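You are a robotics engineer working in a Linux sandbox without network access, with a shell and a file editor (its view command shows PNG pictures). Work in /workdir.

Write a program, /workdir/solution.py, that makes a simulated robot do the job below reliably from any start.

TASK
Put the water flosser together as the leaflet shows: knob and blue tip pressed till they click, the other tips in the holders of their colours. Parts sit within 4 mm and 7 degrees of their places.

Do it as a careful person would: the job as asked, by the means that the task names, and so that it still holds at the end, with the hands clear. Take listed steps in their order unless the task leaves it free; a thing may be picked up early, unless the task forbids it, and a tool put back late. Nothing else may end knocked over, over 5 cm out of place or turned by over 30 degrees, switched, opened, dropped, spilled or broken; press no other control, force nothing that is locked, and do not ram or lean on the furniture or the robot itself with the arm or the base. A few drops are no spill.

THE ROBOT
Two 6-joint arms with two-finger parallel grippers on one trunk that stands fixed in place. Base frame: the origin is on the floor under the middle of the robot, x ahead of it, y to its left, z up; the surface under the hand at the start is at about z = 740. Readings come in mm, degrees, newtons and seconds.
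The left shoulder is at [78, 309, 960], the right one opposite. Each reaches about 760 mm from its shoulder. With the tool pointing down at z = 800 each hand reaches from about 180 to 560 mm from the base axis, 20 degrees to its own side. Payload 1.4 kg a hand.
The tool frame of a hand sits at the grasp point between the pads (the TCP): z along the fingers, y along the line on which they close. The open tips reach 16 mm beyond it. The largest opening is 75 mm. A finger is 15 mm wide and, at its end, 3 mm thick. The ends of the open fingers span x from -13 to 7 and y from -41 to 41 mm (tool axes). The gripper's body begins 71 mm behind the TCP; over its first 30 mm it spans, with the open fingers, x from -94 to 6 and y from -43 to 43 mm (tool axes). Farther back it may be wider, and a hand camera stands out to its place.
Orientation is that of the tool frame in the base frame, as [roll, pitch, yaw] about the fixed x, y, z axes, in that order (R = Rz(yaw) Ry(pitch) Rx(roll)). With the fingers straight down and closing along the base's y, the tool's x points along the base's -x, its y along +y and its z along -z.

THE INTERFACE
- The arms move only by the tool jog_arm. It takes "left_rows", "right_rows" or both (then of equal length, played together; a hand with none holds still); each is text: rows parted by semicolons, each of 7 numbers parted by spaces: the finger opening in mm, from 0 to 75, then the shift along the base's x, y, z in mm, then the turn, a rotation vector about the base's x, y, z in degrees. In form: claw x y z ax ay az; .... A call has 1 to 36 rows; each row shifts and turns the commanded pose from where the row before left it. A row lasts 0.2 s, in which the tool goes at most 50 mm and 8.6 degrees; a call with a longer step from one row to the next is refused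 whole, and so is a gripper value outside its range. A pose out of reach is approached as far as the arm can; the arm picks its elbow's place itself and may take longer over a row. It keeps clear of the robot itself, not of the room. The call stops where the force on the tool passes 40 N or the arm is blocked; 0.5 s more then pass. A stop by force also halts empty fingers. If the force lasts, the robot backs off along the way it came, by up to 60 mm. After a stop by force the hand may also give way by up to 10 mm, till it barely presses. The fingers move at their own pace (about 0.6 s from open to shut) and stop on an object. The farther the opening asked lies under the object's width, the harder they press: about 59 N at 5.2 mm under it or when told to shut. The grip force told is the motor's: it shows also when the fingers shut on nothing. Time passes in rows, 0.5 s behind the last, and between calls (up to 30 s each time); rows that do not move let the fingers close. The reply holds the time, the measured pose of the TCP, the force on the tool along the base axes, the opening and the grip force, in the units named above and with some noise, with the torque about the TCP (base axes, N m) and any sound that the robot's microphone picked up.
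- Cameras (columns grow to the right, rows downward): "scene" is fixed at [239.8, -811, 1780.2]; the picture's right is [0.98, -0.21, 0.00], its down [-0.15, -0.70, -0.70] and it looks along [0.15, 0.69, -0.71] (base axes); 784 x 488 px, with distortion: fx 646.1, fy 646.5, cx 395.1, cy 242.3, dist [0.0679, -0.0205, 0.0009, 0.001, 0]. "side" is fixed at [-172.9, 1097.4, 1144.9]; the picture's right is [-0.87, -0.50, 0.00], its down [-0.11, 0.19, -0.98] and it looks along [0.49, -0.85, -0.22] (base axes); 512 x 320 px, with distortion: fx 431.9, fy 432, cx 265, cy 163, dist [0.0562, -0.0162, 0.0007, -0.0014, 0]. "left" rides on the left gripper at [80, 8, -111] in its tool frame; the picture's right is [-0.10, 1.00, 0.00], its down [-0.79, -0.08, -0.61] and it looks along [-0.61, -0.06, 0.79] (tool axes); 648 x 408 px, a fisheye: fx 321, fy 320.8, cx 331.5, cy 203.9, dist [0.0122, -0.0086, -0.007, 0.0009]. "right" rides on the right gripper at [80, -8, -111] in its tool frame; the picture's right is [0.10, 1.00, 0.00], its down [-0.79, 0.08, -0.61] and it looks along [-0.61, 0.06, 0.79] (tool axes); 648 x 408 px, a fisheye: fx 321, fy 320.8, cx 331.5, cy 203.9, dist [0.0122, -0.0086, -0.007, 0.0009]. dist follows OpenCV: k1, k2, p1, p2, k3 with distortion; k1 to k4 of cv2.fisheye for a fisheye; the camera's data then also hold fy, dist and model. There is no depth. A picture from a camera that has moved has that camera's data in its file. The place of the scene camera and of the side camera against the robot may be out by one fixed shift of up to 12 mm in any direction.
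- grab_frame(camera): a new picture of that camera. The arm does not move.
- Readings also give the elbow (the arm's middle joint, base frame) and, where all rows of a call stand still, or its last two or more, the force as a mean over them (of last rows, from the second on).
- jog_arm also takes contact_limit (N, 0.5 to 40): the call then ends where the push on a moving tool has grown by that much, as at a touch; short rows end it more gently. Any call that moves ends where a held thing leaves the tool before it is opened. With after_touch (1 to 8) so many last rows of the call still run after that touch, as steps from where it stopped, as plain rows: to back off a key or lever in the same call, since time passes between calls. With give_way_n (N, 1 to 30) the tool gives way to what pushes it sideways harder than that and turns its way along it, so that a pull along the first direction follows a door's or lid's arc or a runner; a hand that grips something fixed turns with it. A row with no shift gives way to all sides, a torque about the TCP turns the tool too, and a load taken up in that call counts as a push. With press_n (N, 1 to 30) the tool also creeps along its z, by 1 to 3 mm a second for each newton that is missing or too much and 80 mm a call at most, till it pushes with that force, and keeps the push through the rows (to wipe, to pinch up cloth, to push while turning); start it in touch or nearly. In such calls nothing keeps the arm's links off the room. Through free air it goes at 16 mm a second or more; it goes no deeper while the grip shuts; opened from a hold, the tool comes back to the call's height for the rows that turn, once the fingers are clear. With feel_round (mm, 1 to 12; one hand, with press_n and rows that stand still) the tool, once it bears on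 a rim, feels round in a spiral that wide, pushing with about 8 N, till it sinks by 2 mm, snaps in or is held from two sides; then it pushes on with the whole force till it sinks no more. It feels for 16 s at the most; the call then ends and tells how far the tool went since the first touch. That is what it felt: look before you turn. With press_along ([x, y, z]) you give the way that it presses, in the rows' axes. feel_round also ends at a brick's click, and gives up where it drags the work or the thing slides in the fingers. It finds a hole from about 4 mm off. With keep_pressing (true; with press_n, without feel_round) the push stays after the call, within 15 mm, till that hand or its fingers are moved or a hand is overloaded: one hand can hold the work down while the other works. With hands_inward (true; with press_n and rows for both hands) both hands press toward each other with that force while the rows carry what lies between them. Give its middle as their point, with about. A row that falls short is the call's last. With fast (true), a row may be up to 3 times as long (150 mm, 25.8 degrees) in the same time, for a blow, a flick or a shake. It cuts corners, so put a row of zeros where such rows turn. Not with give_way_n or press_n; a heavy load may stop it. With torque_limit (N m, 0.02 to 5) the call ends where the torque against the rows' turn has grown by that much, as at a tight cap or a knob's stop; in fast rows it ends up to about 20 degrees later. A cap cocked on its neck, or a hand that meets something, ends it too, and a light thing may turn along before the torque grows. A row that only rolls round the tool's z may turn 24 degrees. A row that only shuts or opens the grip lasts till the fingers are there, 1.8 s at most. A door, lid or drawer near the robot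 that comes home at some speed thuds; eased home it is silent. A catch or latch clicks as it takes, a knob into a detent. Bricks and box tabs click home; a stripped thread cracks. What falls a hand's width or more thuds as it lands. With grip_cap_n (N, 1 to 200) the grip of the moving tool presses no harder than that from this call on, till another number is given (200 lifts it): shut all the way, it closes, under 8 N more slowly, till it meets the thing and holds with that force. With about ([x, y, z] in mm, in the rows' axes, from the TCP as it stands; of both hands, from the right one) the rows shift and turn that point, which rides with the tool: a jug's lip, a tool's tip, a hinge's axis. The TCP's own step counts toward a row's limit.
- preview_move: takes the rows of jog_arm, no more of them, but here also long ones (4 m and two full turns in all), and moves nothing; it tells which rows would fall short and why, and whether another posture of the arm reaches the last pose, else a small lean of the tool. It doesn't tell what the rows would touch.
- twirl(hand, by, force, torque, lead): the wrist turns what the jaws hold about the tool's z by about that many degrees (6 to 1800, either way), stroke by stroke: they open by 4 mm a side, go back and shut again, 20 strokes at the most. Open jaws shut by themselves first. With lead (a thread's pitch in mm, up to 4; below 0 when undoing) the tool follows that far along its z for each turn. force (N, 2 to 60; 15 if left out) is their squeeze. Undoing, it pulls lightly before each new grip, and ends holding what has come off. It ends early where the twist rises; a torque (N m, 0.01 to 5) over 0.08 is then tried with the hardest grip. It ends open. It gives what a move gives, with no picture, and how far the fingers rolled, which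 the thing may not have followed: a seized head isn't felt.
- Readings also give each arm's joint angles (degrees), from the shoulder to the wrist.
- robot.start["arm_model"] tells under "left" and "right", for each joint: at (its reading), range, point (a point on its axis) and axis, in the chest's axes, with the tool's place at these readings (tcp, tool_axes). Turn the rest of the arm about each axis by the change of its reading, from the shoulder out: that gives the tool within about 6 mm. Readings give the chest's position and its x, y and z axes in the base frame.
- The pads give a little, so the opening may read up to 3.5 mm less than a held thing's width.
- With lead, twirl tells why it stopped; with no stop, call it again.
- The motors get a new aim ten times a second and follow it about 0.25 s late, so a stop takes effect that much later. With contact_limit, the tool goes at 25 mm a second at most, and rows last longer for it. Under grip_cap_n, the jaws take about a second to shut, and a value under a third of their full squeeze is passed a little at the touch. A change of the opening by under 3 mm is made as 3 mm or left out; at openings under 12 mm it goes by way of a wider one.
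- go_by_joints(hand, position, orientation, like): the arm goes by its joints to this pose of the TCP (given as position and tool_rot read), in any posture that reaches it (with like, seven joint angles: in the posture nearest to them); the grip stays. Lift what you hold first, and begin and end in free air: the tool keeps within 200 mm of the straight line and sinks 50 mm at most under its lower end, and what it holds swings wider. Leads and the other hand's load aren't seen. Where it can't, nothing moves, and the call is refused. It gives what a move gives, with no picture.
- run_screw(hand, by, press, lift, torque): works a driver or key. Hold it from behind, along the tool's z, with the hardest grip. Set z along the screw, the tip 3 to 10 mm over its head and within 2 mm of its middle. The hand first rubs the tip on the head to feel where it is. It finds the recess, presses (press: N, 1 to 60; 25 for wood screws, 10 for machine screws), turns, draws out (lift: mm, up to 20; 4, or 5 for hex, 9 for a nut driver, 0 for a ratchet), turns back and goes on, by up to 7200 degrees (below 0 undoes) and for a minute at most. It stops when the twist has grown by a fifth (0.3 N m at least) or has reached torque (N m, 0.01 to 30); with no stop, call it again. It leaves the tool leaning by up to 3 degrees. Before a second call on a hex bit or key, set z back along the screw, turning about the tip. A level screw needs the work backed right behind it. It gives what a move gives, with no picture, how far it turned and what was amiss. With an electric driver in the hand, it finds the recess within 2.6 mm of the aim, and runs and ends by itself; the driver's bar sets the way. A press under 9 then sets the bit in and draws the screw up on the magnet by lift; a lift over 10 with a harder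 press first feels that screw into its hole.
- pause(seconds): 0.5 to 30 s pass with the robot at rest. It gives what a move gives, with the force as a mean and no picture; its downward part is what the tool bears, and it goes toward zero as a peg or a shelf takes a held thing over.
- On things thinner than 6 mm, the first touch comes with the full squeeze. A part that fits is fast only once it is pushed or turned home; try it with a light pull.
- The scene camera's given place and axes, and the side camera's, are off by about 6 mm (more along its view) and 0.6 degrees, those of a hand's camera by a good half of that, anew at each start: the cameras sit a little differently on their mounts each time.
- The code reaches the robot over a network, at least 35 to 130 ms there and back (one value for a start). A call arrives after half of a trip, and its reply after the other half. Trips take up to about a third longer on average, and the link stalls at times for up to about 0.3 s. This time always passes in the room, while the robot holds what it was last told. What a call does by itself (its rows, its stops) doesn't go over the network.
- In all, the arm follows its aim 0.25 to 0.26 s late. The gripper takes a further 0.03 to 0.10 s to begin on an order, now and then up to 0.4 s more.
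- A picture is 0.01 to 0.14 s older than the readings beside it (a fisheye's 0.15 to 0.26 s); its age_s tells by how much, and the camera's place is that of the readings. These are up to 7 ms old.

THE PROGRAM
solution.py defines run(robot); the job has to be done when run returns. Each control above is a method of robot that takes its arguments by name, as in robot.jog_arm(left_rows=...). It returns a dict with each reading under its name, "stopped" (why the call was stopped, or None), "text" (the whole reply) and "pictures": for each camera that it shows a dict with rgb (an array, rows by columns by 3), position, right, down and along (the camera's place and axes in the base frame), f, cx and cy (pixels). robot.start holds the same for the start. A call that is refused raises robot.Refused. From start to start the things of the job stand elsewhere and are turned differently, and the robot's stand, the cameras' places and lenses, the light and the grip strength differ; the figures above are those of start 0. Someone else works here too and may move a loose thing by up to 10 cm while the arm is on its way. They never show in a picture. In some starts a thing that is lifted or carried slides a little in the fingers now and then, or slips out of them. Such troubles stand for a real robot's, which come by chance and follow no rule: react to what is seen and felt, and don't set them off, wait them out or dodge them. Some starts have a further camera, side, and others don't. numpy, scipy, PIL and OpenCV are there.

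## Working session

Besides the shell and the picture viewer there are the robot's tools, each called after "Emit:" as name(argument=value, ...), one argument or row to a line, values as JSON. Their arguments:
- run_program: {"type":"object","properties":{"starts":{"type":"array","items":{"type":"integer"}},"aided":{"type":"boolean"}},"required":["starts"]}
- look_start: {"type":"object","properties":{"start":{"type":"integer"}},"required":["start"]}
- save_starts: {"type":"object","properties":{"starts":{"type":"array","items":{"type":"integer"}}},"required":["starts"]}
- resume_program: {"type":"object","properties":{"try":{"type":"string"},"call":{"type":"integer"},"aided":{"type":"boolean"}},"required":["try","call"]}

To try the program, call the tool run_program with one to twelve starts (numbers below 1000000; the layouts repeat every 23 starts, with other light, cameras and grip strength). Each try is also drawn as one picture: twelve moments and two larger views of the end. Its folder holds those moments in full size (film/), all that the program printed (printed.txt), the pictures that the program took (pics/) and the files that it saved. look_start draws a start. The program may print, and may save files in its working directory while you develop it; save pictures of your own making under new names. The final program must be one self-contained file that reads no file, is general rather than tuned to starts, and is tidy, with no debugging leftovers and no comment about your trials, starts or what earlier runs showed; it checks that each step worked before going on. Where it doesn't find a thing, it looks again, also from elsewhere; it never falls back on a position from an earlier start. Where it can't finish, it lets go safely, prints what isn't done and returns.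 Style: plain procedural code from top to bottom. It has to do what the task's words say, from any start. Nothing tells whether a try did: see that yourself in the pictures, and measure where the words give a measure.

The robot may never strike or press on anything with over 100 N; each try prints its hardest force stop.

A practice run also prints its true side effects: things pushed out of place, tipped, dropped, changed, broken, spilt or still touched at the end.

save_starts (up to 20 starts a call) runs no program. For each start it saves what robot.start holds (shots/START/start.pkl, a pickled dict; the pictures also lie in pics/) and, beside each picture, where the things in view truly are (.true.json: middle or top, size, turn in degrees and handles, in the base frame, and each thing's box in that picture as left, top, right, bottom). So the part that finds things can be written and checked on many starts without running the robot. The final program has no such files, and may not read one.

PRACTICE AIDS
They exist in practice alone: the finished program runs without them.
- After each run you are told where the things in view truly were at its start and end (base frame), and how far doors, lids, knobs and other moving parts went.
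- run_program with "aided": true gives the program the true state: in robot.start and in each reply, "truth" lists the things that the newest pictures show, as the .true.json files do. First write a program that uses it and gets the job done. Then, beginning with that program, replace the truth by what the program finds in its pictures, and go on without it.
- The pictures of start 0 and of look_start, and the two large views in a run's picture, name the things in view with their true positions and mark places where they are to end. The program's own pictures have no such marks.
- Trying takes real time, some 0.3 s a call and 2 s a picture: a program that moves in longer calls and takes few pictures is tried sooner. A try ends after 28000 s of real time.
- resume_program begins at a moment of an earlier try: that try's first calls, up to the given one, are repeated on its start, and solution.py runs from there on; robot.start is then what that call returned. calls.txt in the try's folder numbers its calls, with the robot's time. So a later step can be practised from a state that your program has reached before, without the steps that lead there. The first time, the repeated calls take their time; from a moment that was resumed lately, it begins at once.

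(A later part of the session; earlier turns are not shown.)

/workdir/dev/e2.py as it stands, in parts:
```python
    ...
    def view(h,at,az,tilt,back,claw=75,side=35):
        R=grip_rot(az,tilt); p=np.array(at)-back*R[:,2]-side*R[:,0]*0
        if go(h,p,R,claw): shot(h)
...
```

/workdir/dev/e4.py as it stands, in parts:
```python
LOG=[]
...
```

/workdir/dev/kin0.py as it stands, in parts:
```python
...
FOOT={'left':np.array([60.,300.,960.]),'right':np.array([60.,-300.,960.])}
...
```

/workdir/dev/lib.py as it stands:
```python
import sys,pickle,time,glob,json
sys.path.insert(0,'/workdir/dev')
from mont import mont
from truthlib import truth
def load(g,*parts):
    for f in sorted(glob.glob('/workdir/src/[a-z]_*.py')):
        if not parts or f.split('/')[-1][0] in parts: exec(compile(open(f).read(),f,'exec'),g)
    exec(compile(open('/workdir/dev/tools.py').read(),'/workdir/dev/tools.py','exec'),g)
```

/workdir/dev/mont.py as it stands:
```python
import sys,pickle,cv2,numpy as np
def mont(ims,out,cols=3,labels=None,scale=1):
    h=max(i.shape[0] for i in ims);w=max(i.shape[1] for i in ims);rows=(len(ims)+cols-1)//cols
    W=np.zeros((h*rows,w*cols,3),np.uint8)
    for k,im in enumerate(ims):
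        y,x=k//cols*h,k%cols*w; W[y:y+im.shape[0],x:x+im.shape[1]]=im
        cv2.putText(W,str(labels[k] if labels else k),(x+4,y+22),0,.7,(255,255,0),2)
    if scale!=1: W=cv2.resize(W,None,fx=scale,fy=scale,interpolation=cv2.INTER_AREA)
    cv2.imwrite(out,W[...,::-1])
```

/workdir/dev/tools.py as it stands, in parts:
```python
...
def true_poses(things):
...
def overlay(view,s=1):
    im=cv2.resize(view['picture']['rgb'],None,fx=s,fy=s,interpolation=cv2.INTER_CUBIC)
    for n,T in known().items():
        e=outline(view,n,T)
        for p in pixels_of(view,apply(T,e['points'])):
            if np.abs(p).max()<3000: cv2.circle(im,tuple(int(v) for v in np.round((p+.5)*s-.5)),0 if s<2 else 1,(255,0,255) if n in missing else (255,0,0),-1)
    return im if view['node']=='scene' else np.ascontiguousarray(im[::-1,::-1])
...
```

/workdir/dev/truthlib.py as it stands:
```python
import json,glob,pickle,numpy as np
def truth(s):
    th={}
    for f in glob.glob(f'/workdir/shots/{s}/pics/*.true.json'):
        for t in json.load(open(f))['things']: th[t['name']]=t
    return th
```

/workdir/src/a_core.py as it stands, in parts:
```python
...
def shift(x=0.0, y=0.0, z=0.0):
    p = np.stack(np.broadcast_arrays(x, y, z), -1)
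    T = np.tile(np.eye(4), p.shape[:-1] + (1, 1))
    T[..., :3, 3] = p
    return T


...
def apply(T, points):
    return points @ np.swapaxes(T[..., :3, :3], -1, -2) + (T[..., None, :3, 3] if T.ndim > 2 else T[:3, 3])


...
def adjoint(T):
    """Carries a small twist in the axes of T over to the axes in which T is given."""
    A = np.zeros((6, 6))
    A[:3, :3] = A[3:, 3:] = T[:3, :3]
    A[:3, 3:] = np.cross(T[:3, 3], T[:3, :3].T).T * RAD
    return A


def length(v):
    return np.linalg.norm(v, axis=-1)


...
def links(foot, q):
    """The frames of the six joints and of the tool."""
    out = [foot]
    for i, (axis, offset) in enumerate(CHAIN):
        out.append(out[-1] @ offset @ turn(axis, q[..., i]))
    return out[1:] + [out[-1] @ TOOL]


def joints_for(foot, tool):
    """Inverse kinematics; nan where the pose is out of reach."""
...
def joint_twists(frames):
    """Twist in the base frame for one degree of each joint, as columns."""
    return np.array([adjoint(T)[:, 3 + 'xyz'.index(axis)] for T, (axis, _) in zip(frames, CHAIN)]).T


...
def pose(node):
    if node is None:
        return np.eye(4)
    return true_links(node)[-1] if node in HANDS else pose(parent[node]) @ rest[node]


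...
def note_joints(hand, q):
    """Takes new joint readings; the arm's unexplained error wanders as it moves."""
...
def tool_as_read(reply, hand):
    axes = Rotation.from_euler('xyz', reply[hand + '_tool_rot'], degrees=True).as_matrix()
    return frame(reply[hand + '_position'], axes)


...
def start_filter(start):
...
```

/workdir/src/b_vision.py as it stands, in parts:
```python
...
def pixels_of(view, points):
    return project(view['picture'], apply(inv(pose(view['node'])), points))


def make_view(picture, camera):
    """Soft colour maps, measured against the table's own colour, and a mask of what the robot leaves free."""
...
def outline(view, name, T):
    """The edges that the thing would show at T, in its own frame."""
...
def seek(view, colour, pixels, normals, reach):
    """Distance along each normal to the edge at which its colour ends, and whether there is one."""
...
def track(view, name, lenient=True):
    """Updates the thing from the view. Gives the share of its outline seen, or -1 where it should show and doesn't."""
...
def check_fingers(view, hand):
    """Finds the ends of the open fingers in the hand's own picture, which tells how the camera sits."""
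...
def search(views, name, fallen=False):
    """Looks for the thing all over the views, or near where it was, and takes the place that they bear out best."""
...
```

View /tmp/a2.png

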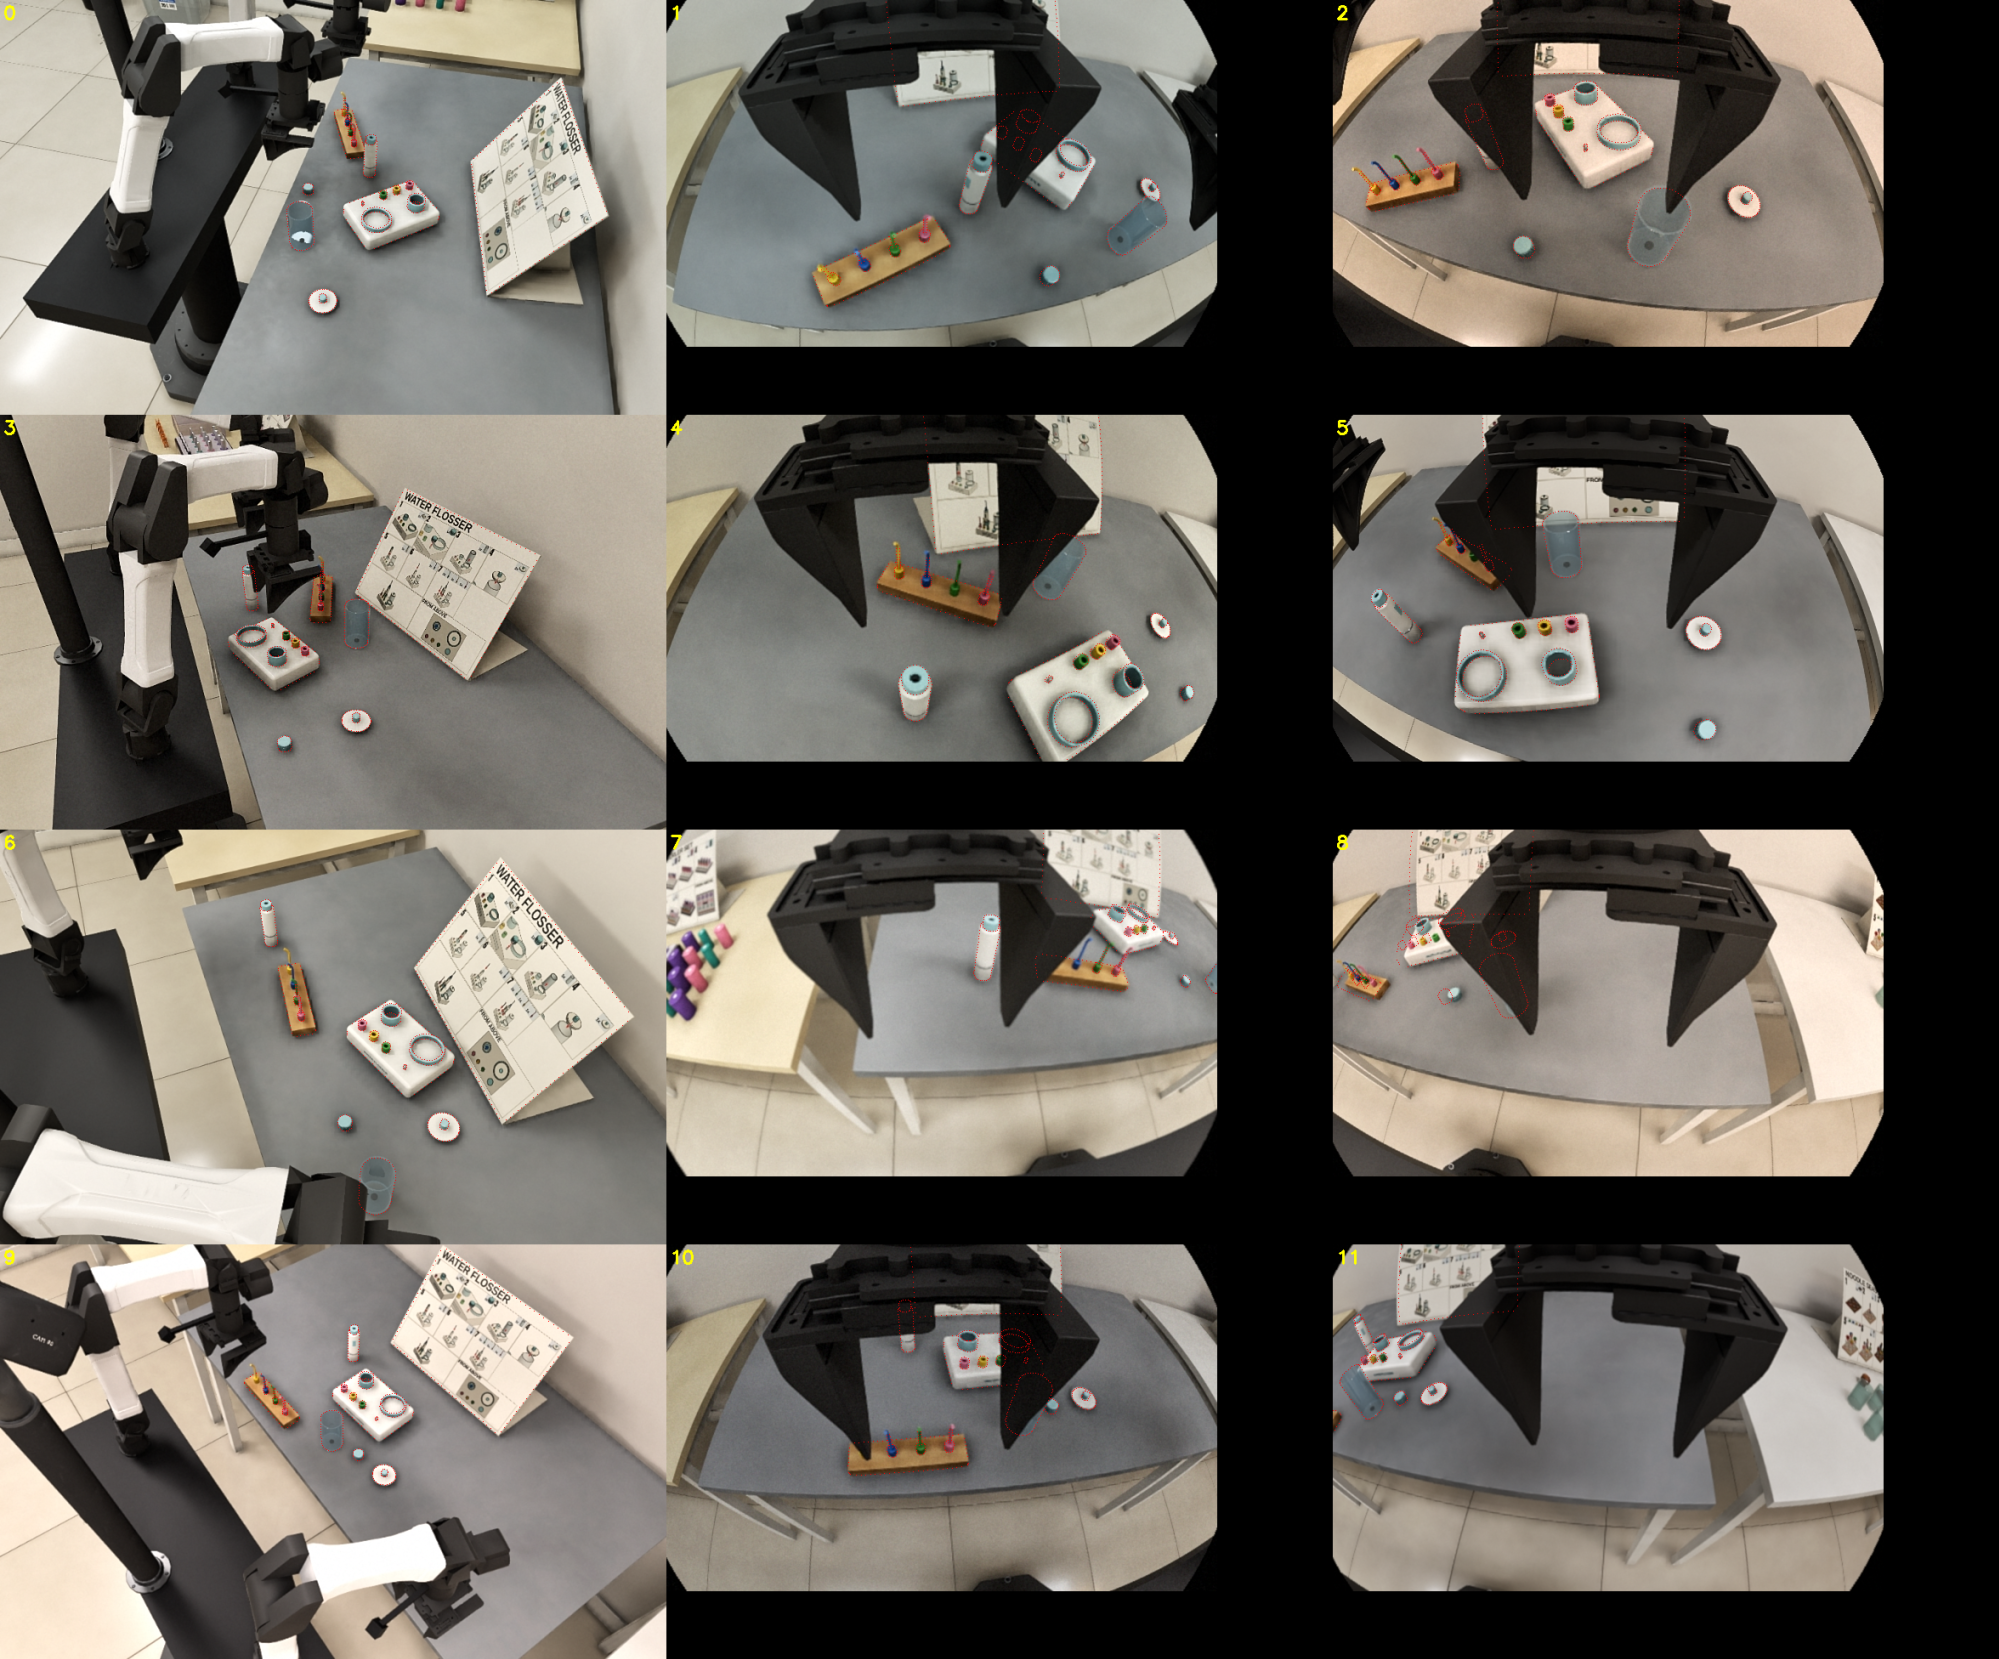

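```bash
cd /workdir/dev; cat > t_trk.py <<'E'
from lib import *
load(globals(),'a','b')
d=pickle.load(open(f'/workdir/shots/0/start.pkl','rb')); start_filter(d)
V=[make_view(d['pictures'][c],c) for c in ('scene','left','right')]
for v,h in zip(V[1:],HANDS): check_fingers(v,h)
for n in THINGS: search(V,n)
L=pickle.load(open('/workdir/runs/006_start0/log.pkl','rb'))
m0=match;LOG=[]
def match(view,name,T,prior):
    r=m0(view,name,T,prior);LOG.append((name,r));return r
ims=[]
for k,(c,r,x,_) in enumerate(L):
    for h in HANDS: note_joints(h,joints_for(FOOT[h],tool_as_read(r,h)));opening[h]=r[h+'_grip_width']
    t=time.time();v=make_view(x['pictures'][c],c);LOG.clear()
    sc={n:track(v,n) for n in THINGS if n in rest}
    print(k,'%.2f'%(time.time()-t),' '.join('%s:%.2f/%.1f/%.1f%s'%(n,r['support'],r['surprise'],length(r['twist'][:3]),'' if sc[n]>0 else '!' if sc[n]<0 else '?') for n,r in LOG))
    missing.clear();ims.append(overlay(v))
    if k in(10,26,35):
        P=true_poses(truth(0).values());print({n:(inv(pose('base'))@pose(n))[:3,3]-(inv(P['base'])@P[n])[:3,3] for n in P})
print(error)
mont(ims[12:24],'/tmp/a.png')
E
python t_trk.py
```

```text
0 0.20 base:0.89/1.7/3.1 block:0.91/2.1/1.0 leaflet:1.00/1.6/1.5 tank:0.77/1.5/0.6 wand:0.86/2.9/1.6 lid:0.99/2.2/2.2 blue:1.00/2.3/0.6 green:0.97/1.6/1.1 yellow:0.95/1.3/0.6 pink:0.95/0.9/0.3
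1 0.23 base:0.86/1.5/0.4 block:0.88/0.7/0.3 leaflet:0.92/1.3/1.1 tank:0.79/1.2/0.4 wand:0.70/0.6/0.2? wand:0.72/0.7/0.3? blue:1.00/1.1/0.3 green:1.00/0.6/0.2 yellow:0.94/0.3/0.0 pink:0.93/1.1/0.2
2 0.18 base:0.89/1.2/1.2 block:0.89/2.0/0.7 leaflet:1.00/1.9/1.7 tank:0.75/0.7/0.3 wand:0.93/2.8/1.2 knob:0.76/2.0/0.6 yellow:0.82/0.8/0.2 pink:0.92/1.6/0.3
3 0.18 base:0.87/1.1/1.3 block:0.91/1.0/0.3 wand:0.91/2.3/1.2 blue:0.98/1.9/0.4 green:1.00/1.6/0.4 yellow:0.90/1.6/0.5 pink:0.80/2.4/0.5
4 0.16 base:0.92/1.4/1.4 block:0.86/0.8/0.3 tank:0.65/1.8/0.8 knob:0.86/0.5/0.1 green:0.97/1.6/0.2 pink:0.96/1.7/0.2
5 0.19 base:0.93/1.3/1.5 block:0.94/0.6/0.3 leaflet:0.97/1.1/0.3 tank:0.93/3.1/1.0 wand:0.86/2.4/0.8 blue:0.98/0.4/0.0 green:1.00/0.3/0.0 yellow:0.96/0.5/0.1
6 0.25 base:0.85/1.3/1.5 block:0.84/1.0/0.3 leaflet:1.00/1.2/1.0? leaflet:0.98/8.2/18.3? tank:0.76/1.0/0.3 wand:0.80/1.4/0.4 blue:1.00/0.8/0.2 green:1.00/0.9/0.1 yellow:1.00/0.3/0.1 pink:1.00/0.6/0.1
7 0.21 base:0.90/1.2/1.1 block:0.84/1.0/0.3 leaflet:1.00/1.2/1.0 tank:0.62/0.9/0.2 wand:0.82/0.8/0.3 knob:1.00/1.5/0.3 blue:1.00/0.6/0.1 yellow:0.98/0.3/0.1 pink:0.94/0.3/0.0
8 0.23 base:0.88/1.2/0.9 block:0.96/1.3/0.2 leaflet:0.95/1.1/0.6 tank:0.78/1.8/0.6 wand:0.67/2.1/0.6 lid:0.90/1.5/0.9 knob:0.90/1.2/0.2 green:1.00/0.4/0.1 yellow:1.00/1.3/0.2 pink:0.98/0.9/0.1
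9 0.23 base:0.88/1.4/1.2 block:0.88/1.0/0.3 leaflet:1.00/0.9/0.3 tank:0.75/0.4/0.1 wand:0.64/1.7/0.5 knob:0.93/1.8/0.4 blue:0.98/1.5/0.2 green:0.98/1.3/0.2 yellow:0.98/1.3/0.2 pink:0.96/0.4/0.0
10 0.19 base:0.87/1.5/3.1 block:1.00/0.8/0.3 leaflet:1.00/0.5/0.1 tank:0.75/1.2/0.3 blue:0.96/0.9/0.1 green:1.00/0.5/0.1 pink:0.94/1.7/0.2
{'base': array([ 0.,  0., -0.]), 'tank': array([ 0.23,  0.95, -0.87]), 'lid': array([3.42, 4.66, 0.48]), 'wand': array([-1.39, -0.96, -0.8 ]), 'pink': array([-0.61,  0.08, -0.35]), 'yellow': array([-1.11, -0.44, -0.34]), 'green': array([-1.18,  0.67, -0.27]), 'knob': array([-1.18,  1.31, -1.04]), 'blue': array([-0.66,  0.02, -0.43]), 'block': array([-0.93,  0.1 , -0.76])}
11 0.20 block:0.95/1.7/2.6 leaflet:0.98/0.7/0.5 tank:0.76/1.5/0.8 wand:0.81/2.0/0.5 knob:0.90/0.6/0.1 blue:1.00/1.0/0.2 green:0.96/0.5/0.1 yellow:0.94/0.8/0.1 pink:0.94/0.6/0.0
12 0.24 base:0.99/2.7/1.5 block:0.92/1.6/0.8 leaflet:0.94/1.0/0.5 wand:0.78/1.6/0.2 knob:0.59/1.4/0.3 knob:0.75/0.5/2.2 blue:1.00/1.5/0.2 green:0.96/1.1/0.1 yellow:1.00/1.4/0.2 pink:0.96/0.7/0.1
13 0.29 base:0.95/1.3/1.5 block:0.99/2.1/1.1 leaflet:0.99/2.0/1.0 tank:0.57/1.2/0.4? tank:0.56/1.0/0.4? wand:0.77/2.8/0.8 lid:0.86/2.7/1.7 knob:0.68/3.9/1.3 blue:0.99/1.5/0.2 green:0.99/1.1/0.1 yellow:0.97/1.4/0.2 pink:0.96/1.2/0.2
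14 0.27 base:0.92/1.9/1.7 block:0.92/1.7/0.5 leaflet:0.92/1.0/0.7 wand:0.78/3.8/1.0 knob:0.93/2.0/0.7 blue:0.99/1.3/0.1 green:0.98/2.3/0.3 yellow:0.96/0.8/0.1 pink:0.54/13.0/0.9? pink:0.82/8.5/2.8?
15 0.39 base:0.85/0.9/0.5 block:0.60/6.9/3.0? block:0.59/0.7/2.4? leaflet:0.95/2.5/1.9 wand:0.91/1.8/0.2 knob:0.84/1.4/0.5 blue:0.95/10.6/1.8 blue:0.93/0.5/2.6 green:0.85/14.4/2.7 green:1.00/0.8/3.5 yellow:0.84/7.0/1.1 yellow:0.84/0.4/2.0 pink:0.04/1.6/0.3 pink:0.95/0.6/4.3
16 0.24 base:0.92/0.8/1.1 block:0.73/6.5/2.0 block:0.95/0.5/2.7 leaflet:0.98/1.1/1.5 wand:0.86/1.9/0.3 blue:1.00/2.0/0.6 green:0.98/1.1/0.4 yellow:1.00/1.7/0.6 pink:0.91/0.8/0.3
17 0.11 leaflet:0.97/1.6/4.1 wand:0.94/1.0/0.5
18 0.13 leaflet:0.97/1.4/3.9 wand:0.83/1.5/0.7 knob:0.94/0.7/0.2
19 0.23 block:0.75/1.2/1.2 block:1.00/0.9/4.9 leaflet:1.00/1.3/2.8 wand:0.92/2.7/0.8 blue:1.00/0.3/0.1 yellow:0.95/1.2/0.4
20 0.14 leaflet:0.97/1.0/1.8 tank:0.80/0.7/0.5 wand:0.85/2.3/0.8 knob:0.84/1.5/0.5
21 0.24 block:1.00/2.6/4.3 leaflet:0.87/0.6/0.6 tank:0.53/3.2/1.8? tank:0.53/2.1/2.6? wand:0.92/1.2/0.5 lid:0.97/2.2/1.5 knob:0.71/4.1/1.1 blue:0.74/0.7/0.3 green:1.00/0.4/0.0
22 0.24 block:1.00/0.8/0.5 leaflet:0.89/0.5/0.7 tank:0.43/2.1/0.4? tank:0.41/1.4/0.5? wand:0.76/1.7/0.7 knob:0.73/3.4/0.8
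23 0.27 block:0.76/1.3/0.9 leaflet:0.91/2.2/3.1 tank:0.62/2.9/1.2 wand:0.47/1.7/0.6? wand:0.47/0.1/0.7? knob:0.81/2.0/0.5 pink:0.73/1.1/0.3
24 0.21 block:0.97/1.6/2.4 leaflet:1.00/1.4/1.2 tank:0.63/4.4/3.3 wand:0.87/2.4/1.0 lid:0.97/1.2/1.0 knob:0.64/0.7/0.1 knob:0.86/0.3/0.3 blue:0.65/1.4/0.3 green:0.79/1.6/0.3 yellow:0.55/0.3/0.1? yellow:0.60/0.4/0.3? pink:0.94/1.5/0.3
25 0.18 block:0.91/0.6/1.4 leaflet:0.98/0.4/0.5 tank:0.63/3.0/1.9 wand:0.91/2.8/0.8 lid:0.98/2.5/1.3 knob:0.81/0.5/0.1 blue:0.98/1.2/0.3 green:1.00/1.2/0.2 yellow:1.00/0.4/0.1 pink:0.94/0.7/0.1
26 0.20 block:0.89/0.7/0.9 leaflet:0.94/0.7/0.6 tank:0.54/2.4/0.8? tank:0.54/0.7/1.2? wand:0.82/1.5/0.2 lid:0.98/3.1/1.6 knob:0.90/0.9/0.2 blue:0.98/0.5/0.1 green:0.98/0.7/0.1 pink:1.00/1.5/0.2
{'base': array([ 0., -0.,  0.]), 'tank': array([-0.12,  0.64, -0.95]), 'lid': array([ 1.34,  4.09, -0.24]), 'wand': array([-1.66, -1.7 , -0.88]), 'pink': array([-2.95, -3.78, -0.48]), 'yellow': array([-1.94, -2.2 , -0.58]), 'green': array([-2.98, -2.66, -0.5 ]), 'knob': array([-1.57,  0.97, -1.06]), 'blue': array([-1.92, -2.3 , -0.46]), 'block': array([-2.69, -2.39, -0.65])}
27 0.15 leaflet:1.00/1.7/5.5 tank:0.80/1.5/1.5 wand:0.87/1.9/0.6 lid:0.99/1.7/1.6 knob:0.92/2.5/0.8
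28 0.13 leaflet:0.99/0.4/0.3 wand:0.91/2.4/1.5 lid:0.99/1.9/1.6 knob:0.95/3.0/1.3
29 0.16 leaflet:1.00/1.1/2.3 wand:0.62/1.8/2.0? wand:0.70/0.9/6.6? lid:0.91/2.5/2.2 knob:0.97/1.6/1.1
30 0.15 leaflet:0.98/1.0/1.8 wand:0.54/1.9/1.8? wand:0.67/1.1/8.5? lid:0.94/1.5/1.2 knob:0.75/0.9/0.4
31 0.12 leaflet:1.00/1.0/2.0 tank:0.71/1.8/2.1 lid:1.00/1.0/0.5 knob:0.71/1.0/0.4
32 0.10 leaflet:0.99/1.9/0.7 tank:0.71/0.7/0.3 lid:1.00/0.8/0.2 knob:0.88/2.6/0.9
33 0.12 leaflet:1.00/1.4/0.3 tank:0.59/2.1/0.8 tank:0.72/0.3/1.4 lid:1.00/1.8/0.5 knob:0.86/0.6/0.2
34 0.10 leaflet:1.00/0.3/0.0 tank:0.81/0.7/0.3 lid:1.00/1.4/0.3 knob:0.85/0.7/0.2
35 0.21 base:0.80/0.8/0.1 block:0.54/1.3/0.4? block:0.54/0.3/1.7? leaflet:1.00/1.8/1.2 wand:0.89/1.9/0.7 lid:1.00/9.9/6.4 lid:1.00/0.9/6.1 blue:0.65/0.5/0.1 green:0.91/0.3/0.1 yellow:0.55/1.3/0.3? yellow:0.59/0.3/1.7? pink:0.78/0.3/0.0
{'base': array([ 0., -0.,  0.]), 'tank': array([ 0.37, -0.6 , -1.11]), 'lid': array([-4.9 ,  6.71, -0.39]), 'wand': array([-1.58, -1.48, -0.84]), 'pink': array([-2.9 , -3.71, -0.43]), 'yellow': array([-1.91, -2.11, -0.52]), 'green': array([-2.94, -2.59, -0.44]), 'knob': array([-1.46,  0.43, -1.25]), 'blue': array([-1.88, -2.21, -0.4 ]), 'block': array([-2.63, -2.33, -0.61])}
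{'left offset': array([ 0.17,  0.06,  0.24,  2.35, -0.32, -2.17]), 'left sag': array([ 0.  ,  0.46,  0.53,  3.32, -1.5 ,  0.  ]), 'left wobble': array([ 0.01,  0.01,  0.  ,  0.  , -0.  ,  0.  ]), 'right offset': array([ 0.15, -0.13,  0.32, -1.8 ,  0.81, -0.09]), 'right sag': array([ 0.  ,  0.01,  0.02,  1.56, -0.01,  0.  ]), 'right wobble': array([ 0.18, -0.11, -0.  ,  0.13,  0.09,  0.  ])}
```

```bash
cd /workdir/dev; cat >> tools.py <<'E'
def detail(view,name,size=400,pad=15):
    T=pose(name);e=outline(view,name,T);px=pixels_of(view,apply(T,e['points']))
    if len(px)<3: return np.zeros((size,size,3),np.uint8)
    tg=pixels_of(view,apply(T,e['points']+.1*e['along']))-px;nr=tg[:,::-1]*[1,-1]/length(tg)[:,None]
    nr*=np.sign(((pixels_of(view,apply(T,e['points']+.1*e['across']))-px)*nr).sum(1))[:,None]
    off,ok=seek(view,e['colour'],px,nr,3)
    H,W=view['rgb'].shape[:2];q=np.clip(px,0,[W,H]);c=(q.max(0)+q.min(0))/2;s=size/(np.ptp(q,axis=0).max()+2*pad)
    im=cv2.warpAffine(view['picture']['rgb'],np.array([[s,0,size/2-s*c[0]],[0,s,size/2-s*c[1]]]),(size,size),flags=cv2.INTER_CUBIC)
    f=lambda p:tuple(int(v) for v in np.round(np.clip((p-c)*s+size/2,-9999,9999)))
    for p,n,o,k in zip(px,nr,off,ok):
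        cv2.circle(im,f(p),1,(255,0,0) if not k else (0,255,0) if abs(o)<1 else (255,160,0),-1)
        if k and abs(o)>=1: cv2.circle(im,f(p+o*n),1,(0,0,255),-1)
    return im if view['node']=='scene' else np.ascontiguousarray(im[::-1,::-1])
E
sed -i 's/    missing.clear();ims.append(overlay(v))/    missing.clear();ims+=[detail(v,n,480) for n,ks in (("tank",(13,21,22,25,26)),("knob",(21,22,23)),("wand",(17,19)),("lid",(28,30))) if k in ks]/; s/mont(ims\[12:24\],/mont(ims,cols=4,out=/' t_trk.py; python t_trk.py >/dev/null
```

```text
(no output)
```

View /tmp/a.png

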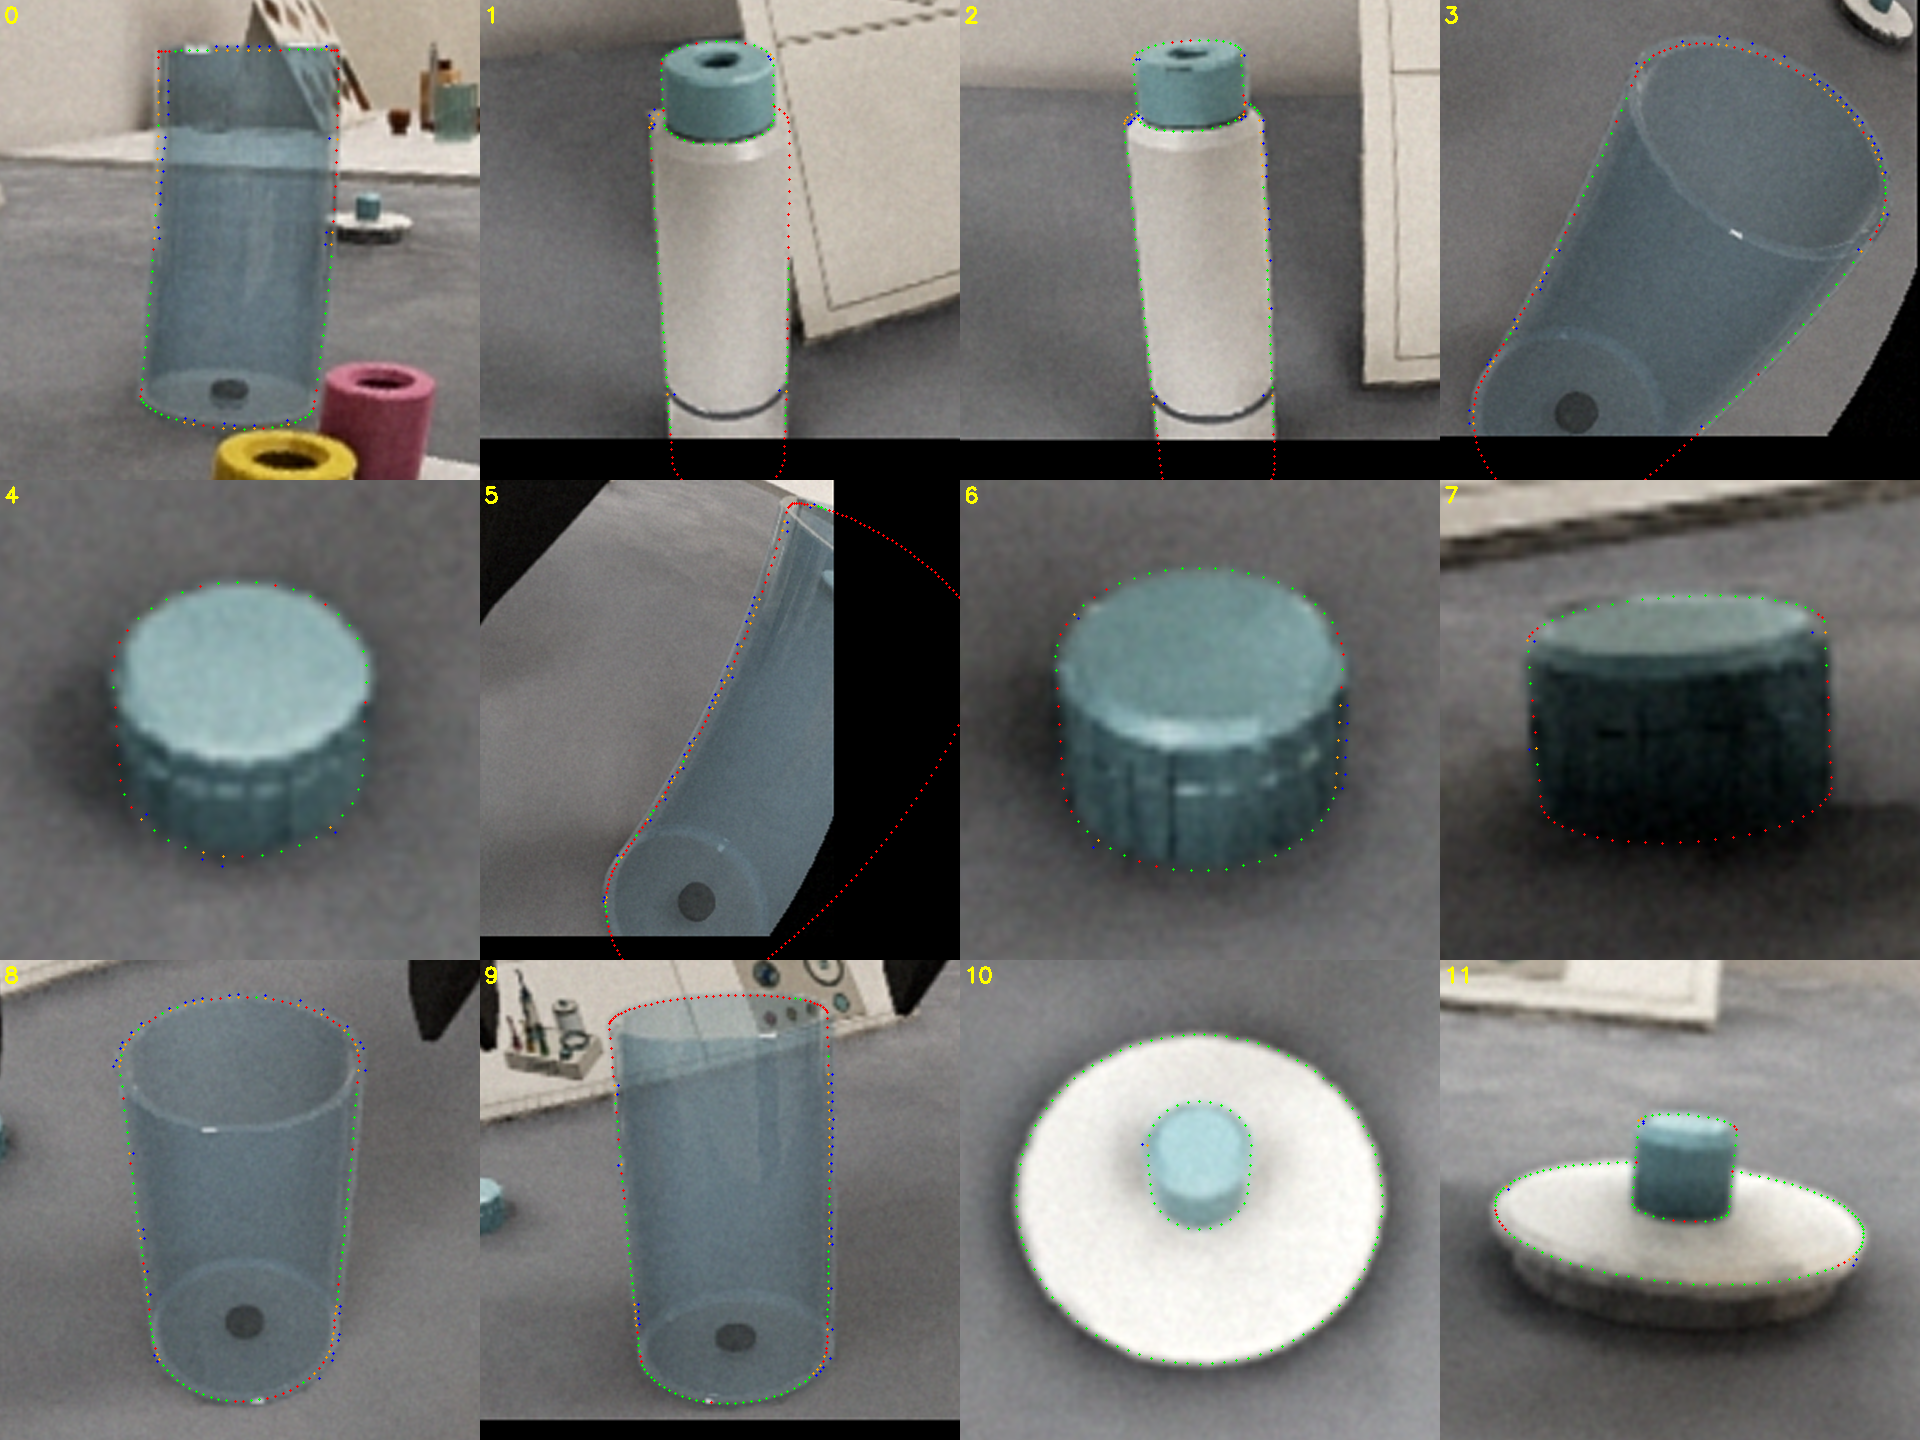

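```bash
cd /workdir/dev; cat > t_k.py <<'E'
from lib import *
load(globals(),'a')
conv=lambda q:np.array([q[0],q[1],q[2]-13.75,q[3]+13.75,-q[4],-q[5]])
D=[]
for c,m,j,F,Tq in pickle.load(open('../runs/006_start0/fr.pkl','rb')): D.append((conv(c),conv(m),F,Tq))
n=len(D)
for c,m,F,Tq in pickle.load(open('../runs/007_start0/fr.pkl','rb')): D.append((conv(c),conv(m),F,Tq))
X=[];Y=[]
for c,m,F,Tq in D:
    fr=links(FOOT['right'],m);J=adjoint(shift(*-fr[-1][:3,3]))@joint_twists(fr)
    tau=J[:3].T@np.array(F)/RAD/1000+J[3:].T@np.array(Tq)
    X.append(c-m);Y.append(-tau)
X=np.array(X);Y=np.array(Y)
for nm,sl in(('a',slice(0,n//2)),('b',slice(n//2,n)),('press',slice(n,None))):
  for j in range(6):
    p=np.polyfit(X[sl,j],Y[sl,j],1);print(nm,j,'K %.1f Nm/rad  off %.2f Nm  res %.2f Nm = %.2f deg; range'%(p[0]/RAD,p[1],np.std(Y[sl,j]-np.polyval(p,X[sl,j])),np.std(Y[sl,j]-np.polyval(p,X[sl,j]))/abs(p[0])),X[sl,j].min().round(2),X[sl,j].max().round(2))
for c,m,F,Tq in D[:42]: print(c-D[0][0],m-D[0][1])
E
python t_k.py
```

```text
a 0 K 31.1 Nm/rad  off 0.02 Nm  res 0.22 Nm = 0.41 deg; range -0.53 0.7
a 1 K -27.4 Nm/rad  off -0.30 Nm  res 0.32 Nm = 0.66 deg; range -1.91 1.53
a 2 K 106.7 Nm/rad  off 0.02 Nm  res 0.61 Nm = 0.33 deg; range -1.62 1.3
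a 3 K -79.7 Nm/rad  off -0.29 Nm  res 0.87 Nm = 0.62 deg; range -1.1 1.1
a 4 K 10.9 Nm/rad  off -0.03 Nm  res 0.09 Nm = 0.45 deg; range -0.91 0.93
a 5 K 3.0 Nm/rad  off -0.00 Nm  res 0.04 Nm = 0.68 deg; range -0.9 0.83
b 0 K 28.7 Nm/rad  off -0.06 Nm  res 0.28 Nm = 0.55 deg; range -0.58 0.65
b 1 K -18.0 Nm/rad  off -0.30 Nm  res 0.60 Nm = 1.92 deg; range -2.5 1.88
b 2 K 101.0 Nm/rad  off -0.23 Nm  res 0.75 Nm = 0.42 deg; range -1.57 1.79
b 3 K -71.8 Nm/rad  off -0.57 Nm  res 0.98 Nm = 0.79 deg; range -1.6 0.98
b 4 K 7.0 Nm/rad  off 0.01 Nm  res 0.09 Nm = 0.74 deg; range -1.04 1.06
b 5 K 3.0 Nm/rad  off -0.01 Nm  res 0.03 Nm = 0.62 deg; range -0.88 0.87
press 0 K 41.6 Nm/rad  off 0.13 Nm  res 0.26 Nm = 0.36 deg; range -0.54 0.42
press 1 K 69.4 Nm/rad  off -0.48 Nm  res 0.26 Nm = 0.22 deg; range 0.88 4.29
press 2 K 65.6 Nm/rad  off -0.43 Nm  res 0.18 Nm = 0.15 deg; range 0.72 1.26
press 3 K 24.8 Nm/rad  off 0.61 Nm  res 0.42 Nm = 0.98 deg; range -4.07 -0.71
press 4 K 45.9 Nm/rad  off 0.27 Nm  res 0.10 Nm = 0.12 deg; range -0.55 -0.3
press 5 K 21.7 Nm/rad  off -0.15 Nm  res 0.03 Nm = 0.09 deg; range 0.46 0.59
[0. 0. 0. 0. 0. 0.] [0. 0. 0. 0. 0. 0.]
[ 0.3   0.3  -0.3   0.45 -0.45 -0.45] [ 0.01  0.19 -0.57  0.09 -0.41 -0.58]
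[ 0.6  0.6 -0.6  0.9 -0.9 -0.9] [ 0.5   0.5  -0.78  0.1  -0.52 -0.69]
[ 0.9   0.9  -0.9   1.35 -1.35 -1.35] [ 0.85  1.13 -1.61  0.22 -0.92 -1.23]
[ 1.2  1.2 -1.2  1.8 -1.8 -1.8] [ 1.03  1.31 -1.73  0.6  -1.47 -1.74]
[ 1.5   1.5  -1.5   2.25 -2.25 -2.25] [ 1.39  1.74 -2.09  1.07 -1.91 -2.19]
[ 1.8  1.8 -1.8  2.7 -2.7 -2.7] [ 1.66  1.81 -2.02  1.37 -2.34 -2.62]
[ 2.1   2.1  -2.1   3.15 -3.15 -3.15] [ 1.89  2.28 -2.42  1.98 -2.88 -3.29]
[ 2.4  2.4 -2.4  3.6 -3.6 -3.6] [ 2.19  2.28 -2.42  2.02 -3.31 -3.59]
[ 2.7   2.7  -2.7   4.05 -4.05 -4.05] [ 2.36  2.42 -2.55  2.39 -3.82 -3.93]
[ 3.   3.  -3.   4.5 -4.5 -4.5] [ 2.58  3.07 -3.48  3.36 -4.32 -4.51]
[ 2.7   2.7  -2.7   4.05 -4.05 -4.05] [ 2.61  3.06 -3.48  3.47 -4.32 -4.59]
[ 2.4  2.4 -2.4  3.6 -3.6 -3.6] [ 2.51  3.1  -3.54  3.48 -4.22 -4.59]
[ 2.1   2.1  -2.1   3.15 -3.15 -3.15] [ 2.44  3.01 -3.47  3.37 -4.11 -4.36]
[ 1.8  1.8 -1.8  2.7 -2.7 -2.7] [ 2.29  3.02 -3.44  3.19 -3.79 -4.11]
[ 1.5   1.5  -1.5   2.25 -2.25 -2.25] [ 2.21  3.12 -3.6   2.58 -3.32 -3.78]
[ 1.2  1.2 -1.2  1.8 -1.8 -1.8] [ 1.95  3.02 -3.44  2.16 -2.98 -3.23]
[ 0.9   0.9  -0.9   1.35 -1.35 -1.35] [ 1.62  2.92 -3.19  1.44 -2.46 -2.76]
[ 0.6  0.6 -0.6  0.9 -0.9 -0.9] [ 1.31  2.95 -3.21  1.4  -2.1  -2.38]
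[ 0.3   0.3  -0.3   0.45 -0.45 -0.45] [ 1.05  2.88 -2.89  0.7  -1.55 -1.83]
[ 0.  0.  0.  0. -0. -0.] [ 0.79  2.89 -2.77  0.54 -1.19 -1.4 ]
[-0.3  -0.3   0.3  -0.45  0.45  0.45] [ 0.32  2.79 -2.02 -0.14 -0.93 -0.97]
[-0.6 -0.6  0.6 -0.9  0.9  0.9] [ 0.17  2.31 -1.52 -0.68 -0.18 -0.52]
[-0.9  -0.9   0.9  -1.35  1.35  1.35] [-0.27  2.16 -1.33 -1.14  0.08 -0.07]
[-1.2 -1.2  1.2 -1.8  1.8  1.8] [-0.41  1.57 -0.73 -1.85  0.45  0.49]
[-1.5  -1.5   1.5  -2.25  2.25  2.25] [-0.68  1.6  -0.73 -1.99  1.15  1.01]
[-1.8 -1.8  1.8 -2.7  2.7  2.7] [-1.2   1.19 -0.53 -2.47  1.37  1.19]
[-2.1  -2.1   2.1  -3.15  3.15  3.15] [-1.44  1.05 -0.27 -2.78  1.98  1.74]
[-2.4 -2.4  2.4 -3.6  3.6  3.6] [-1.79  0.55  0.15 -3.47  2.27  2.18]
[-2.7  -2.7   2.7  -4.05  4.05  4.05] [-1.94  0.17  0.49 -3.91  2.87  2.62]
[-3.  -3.   3.  -4.5  4.5  4.5] [-2.25 -0.03  0.52 -4.02  3.28  3.1 ]
[-2.7  -2.7   2.7  -4.05  4.05  4.05] [-2.21 -0.09  0.64 -4.18  3.29  3.14]
[-2.4 -2.4  2.4 -3.6  3.6  3.6] [-2.16 -0.01  0.54 -4.06  3.18  3.09]
[-2.1  -2.1   2.1  -3.15  3.15  3.15] [-1.98 -0.02  0.55 -4.07  3.05  2.97]
[-1.8 -1.8  1.8 -2.7  2.7  2.7] [-1.91  0.04  0.49 -3.68  2.92  2.85]
[-1.5  -1.5   1.5  -2.25  2.25  2.25] [-1.65  0.04  0.49 -3.1   2.6   2.32]
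[-1.2 -1.2  1.2 -1.8  1.8  1.8] [-1.53  0.01  0.5  -3.01  1.98  1.75]
[-0.9  -0.9   0.9  -1.35  1.35  1.35] [-1.09  0.06  0.41 -2.58  1.81  1.39]
[-0.6 -0.6  0.6 -0.9  0.9  0.9] [-0.91  0.    0.34 -2.37  1.11  0.88]
[-0.3  -0.3   0.3  -0.45  0.45  0.45] [-0.47  0.01 -0.11 -1.81  0.74  0.53]
[0. 0. 0. 0. 0. 0.] [-0.16  0.08 -0.31 -1.48  0.35  0.05]
[  2.74  14.02 -15.35 -28.68   0.54   2.67] [  2.48  13.77 -15.96 -28.2    0.15   1.32]
```

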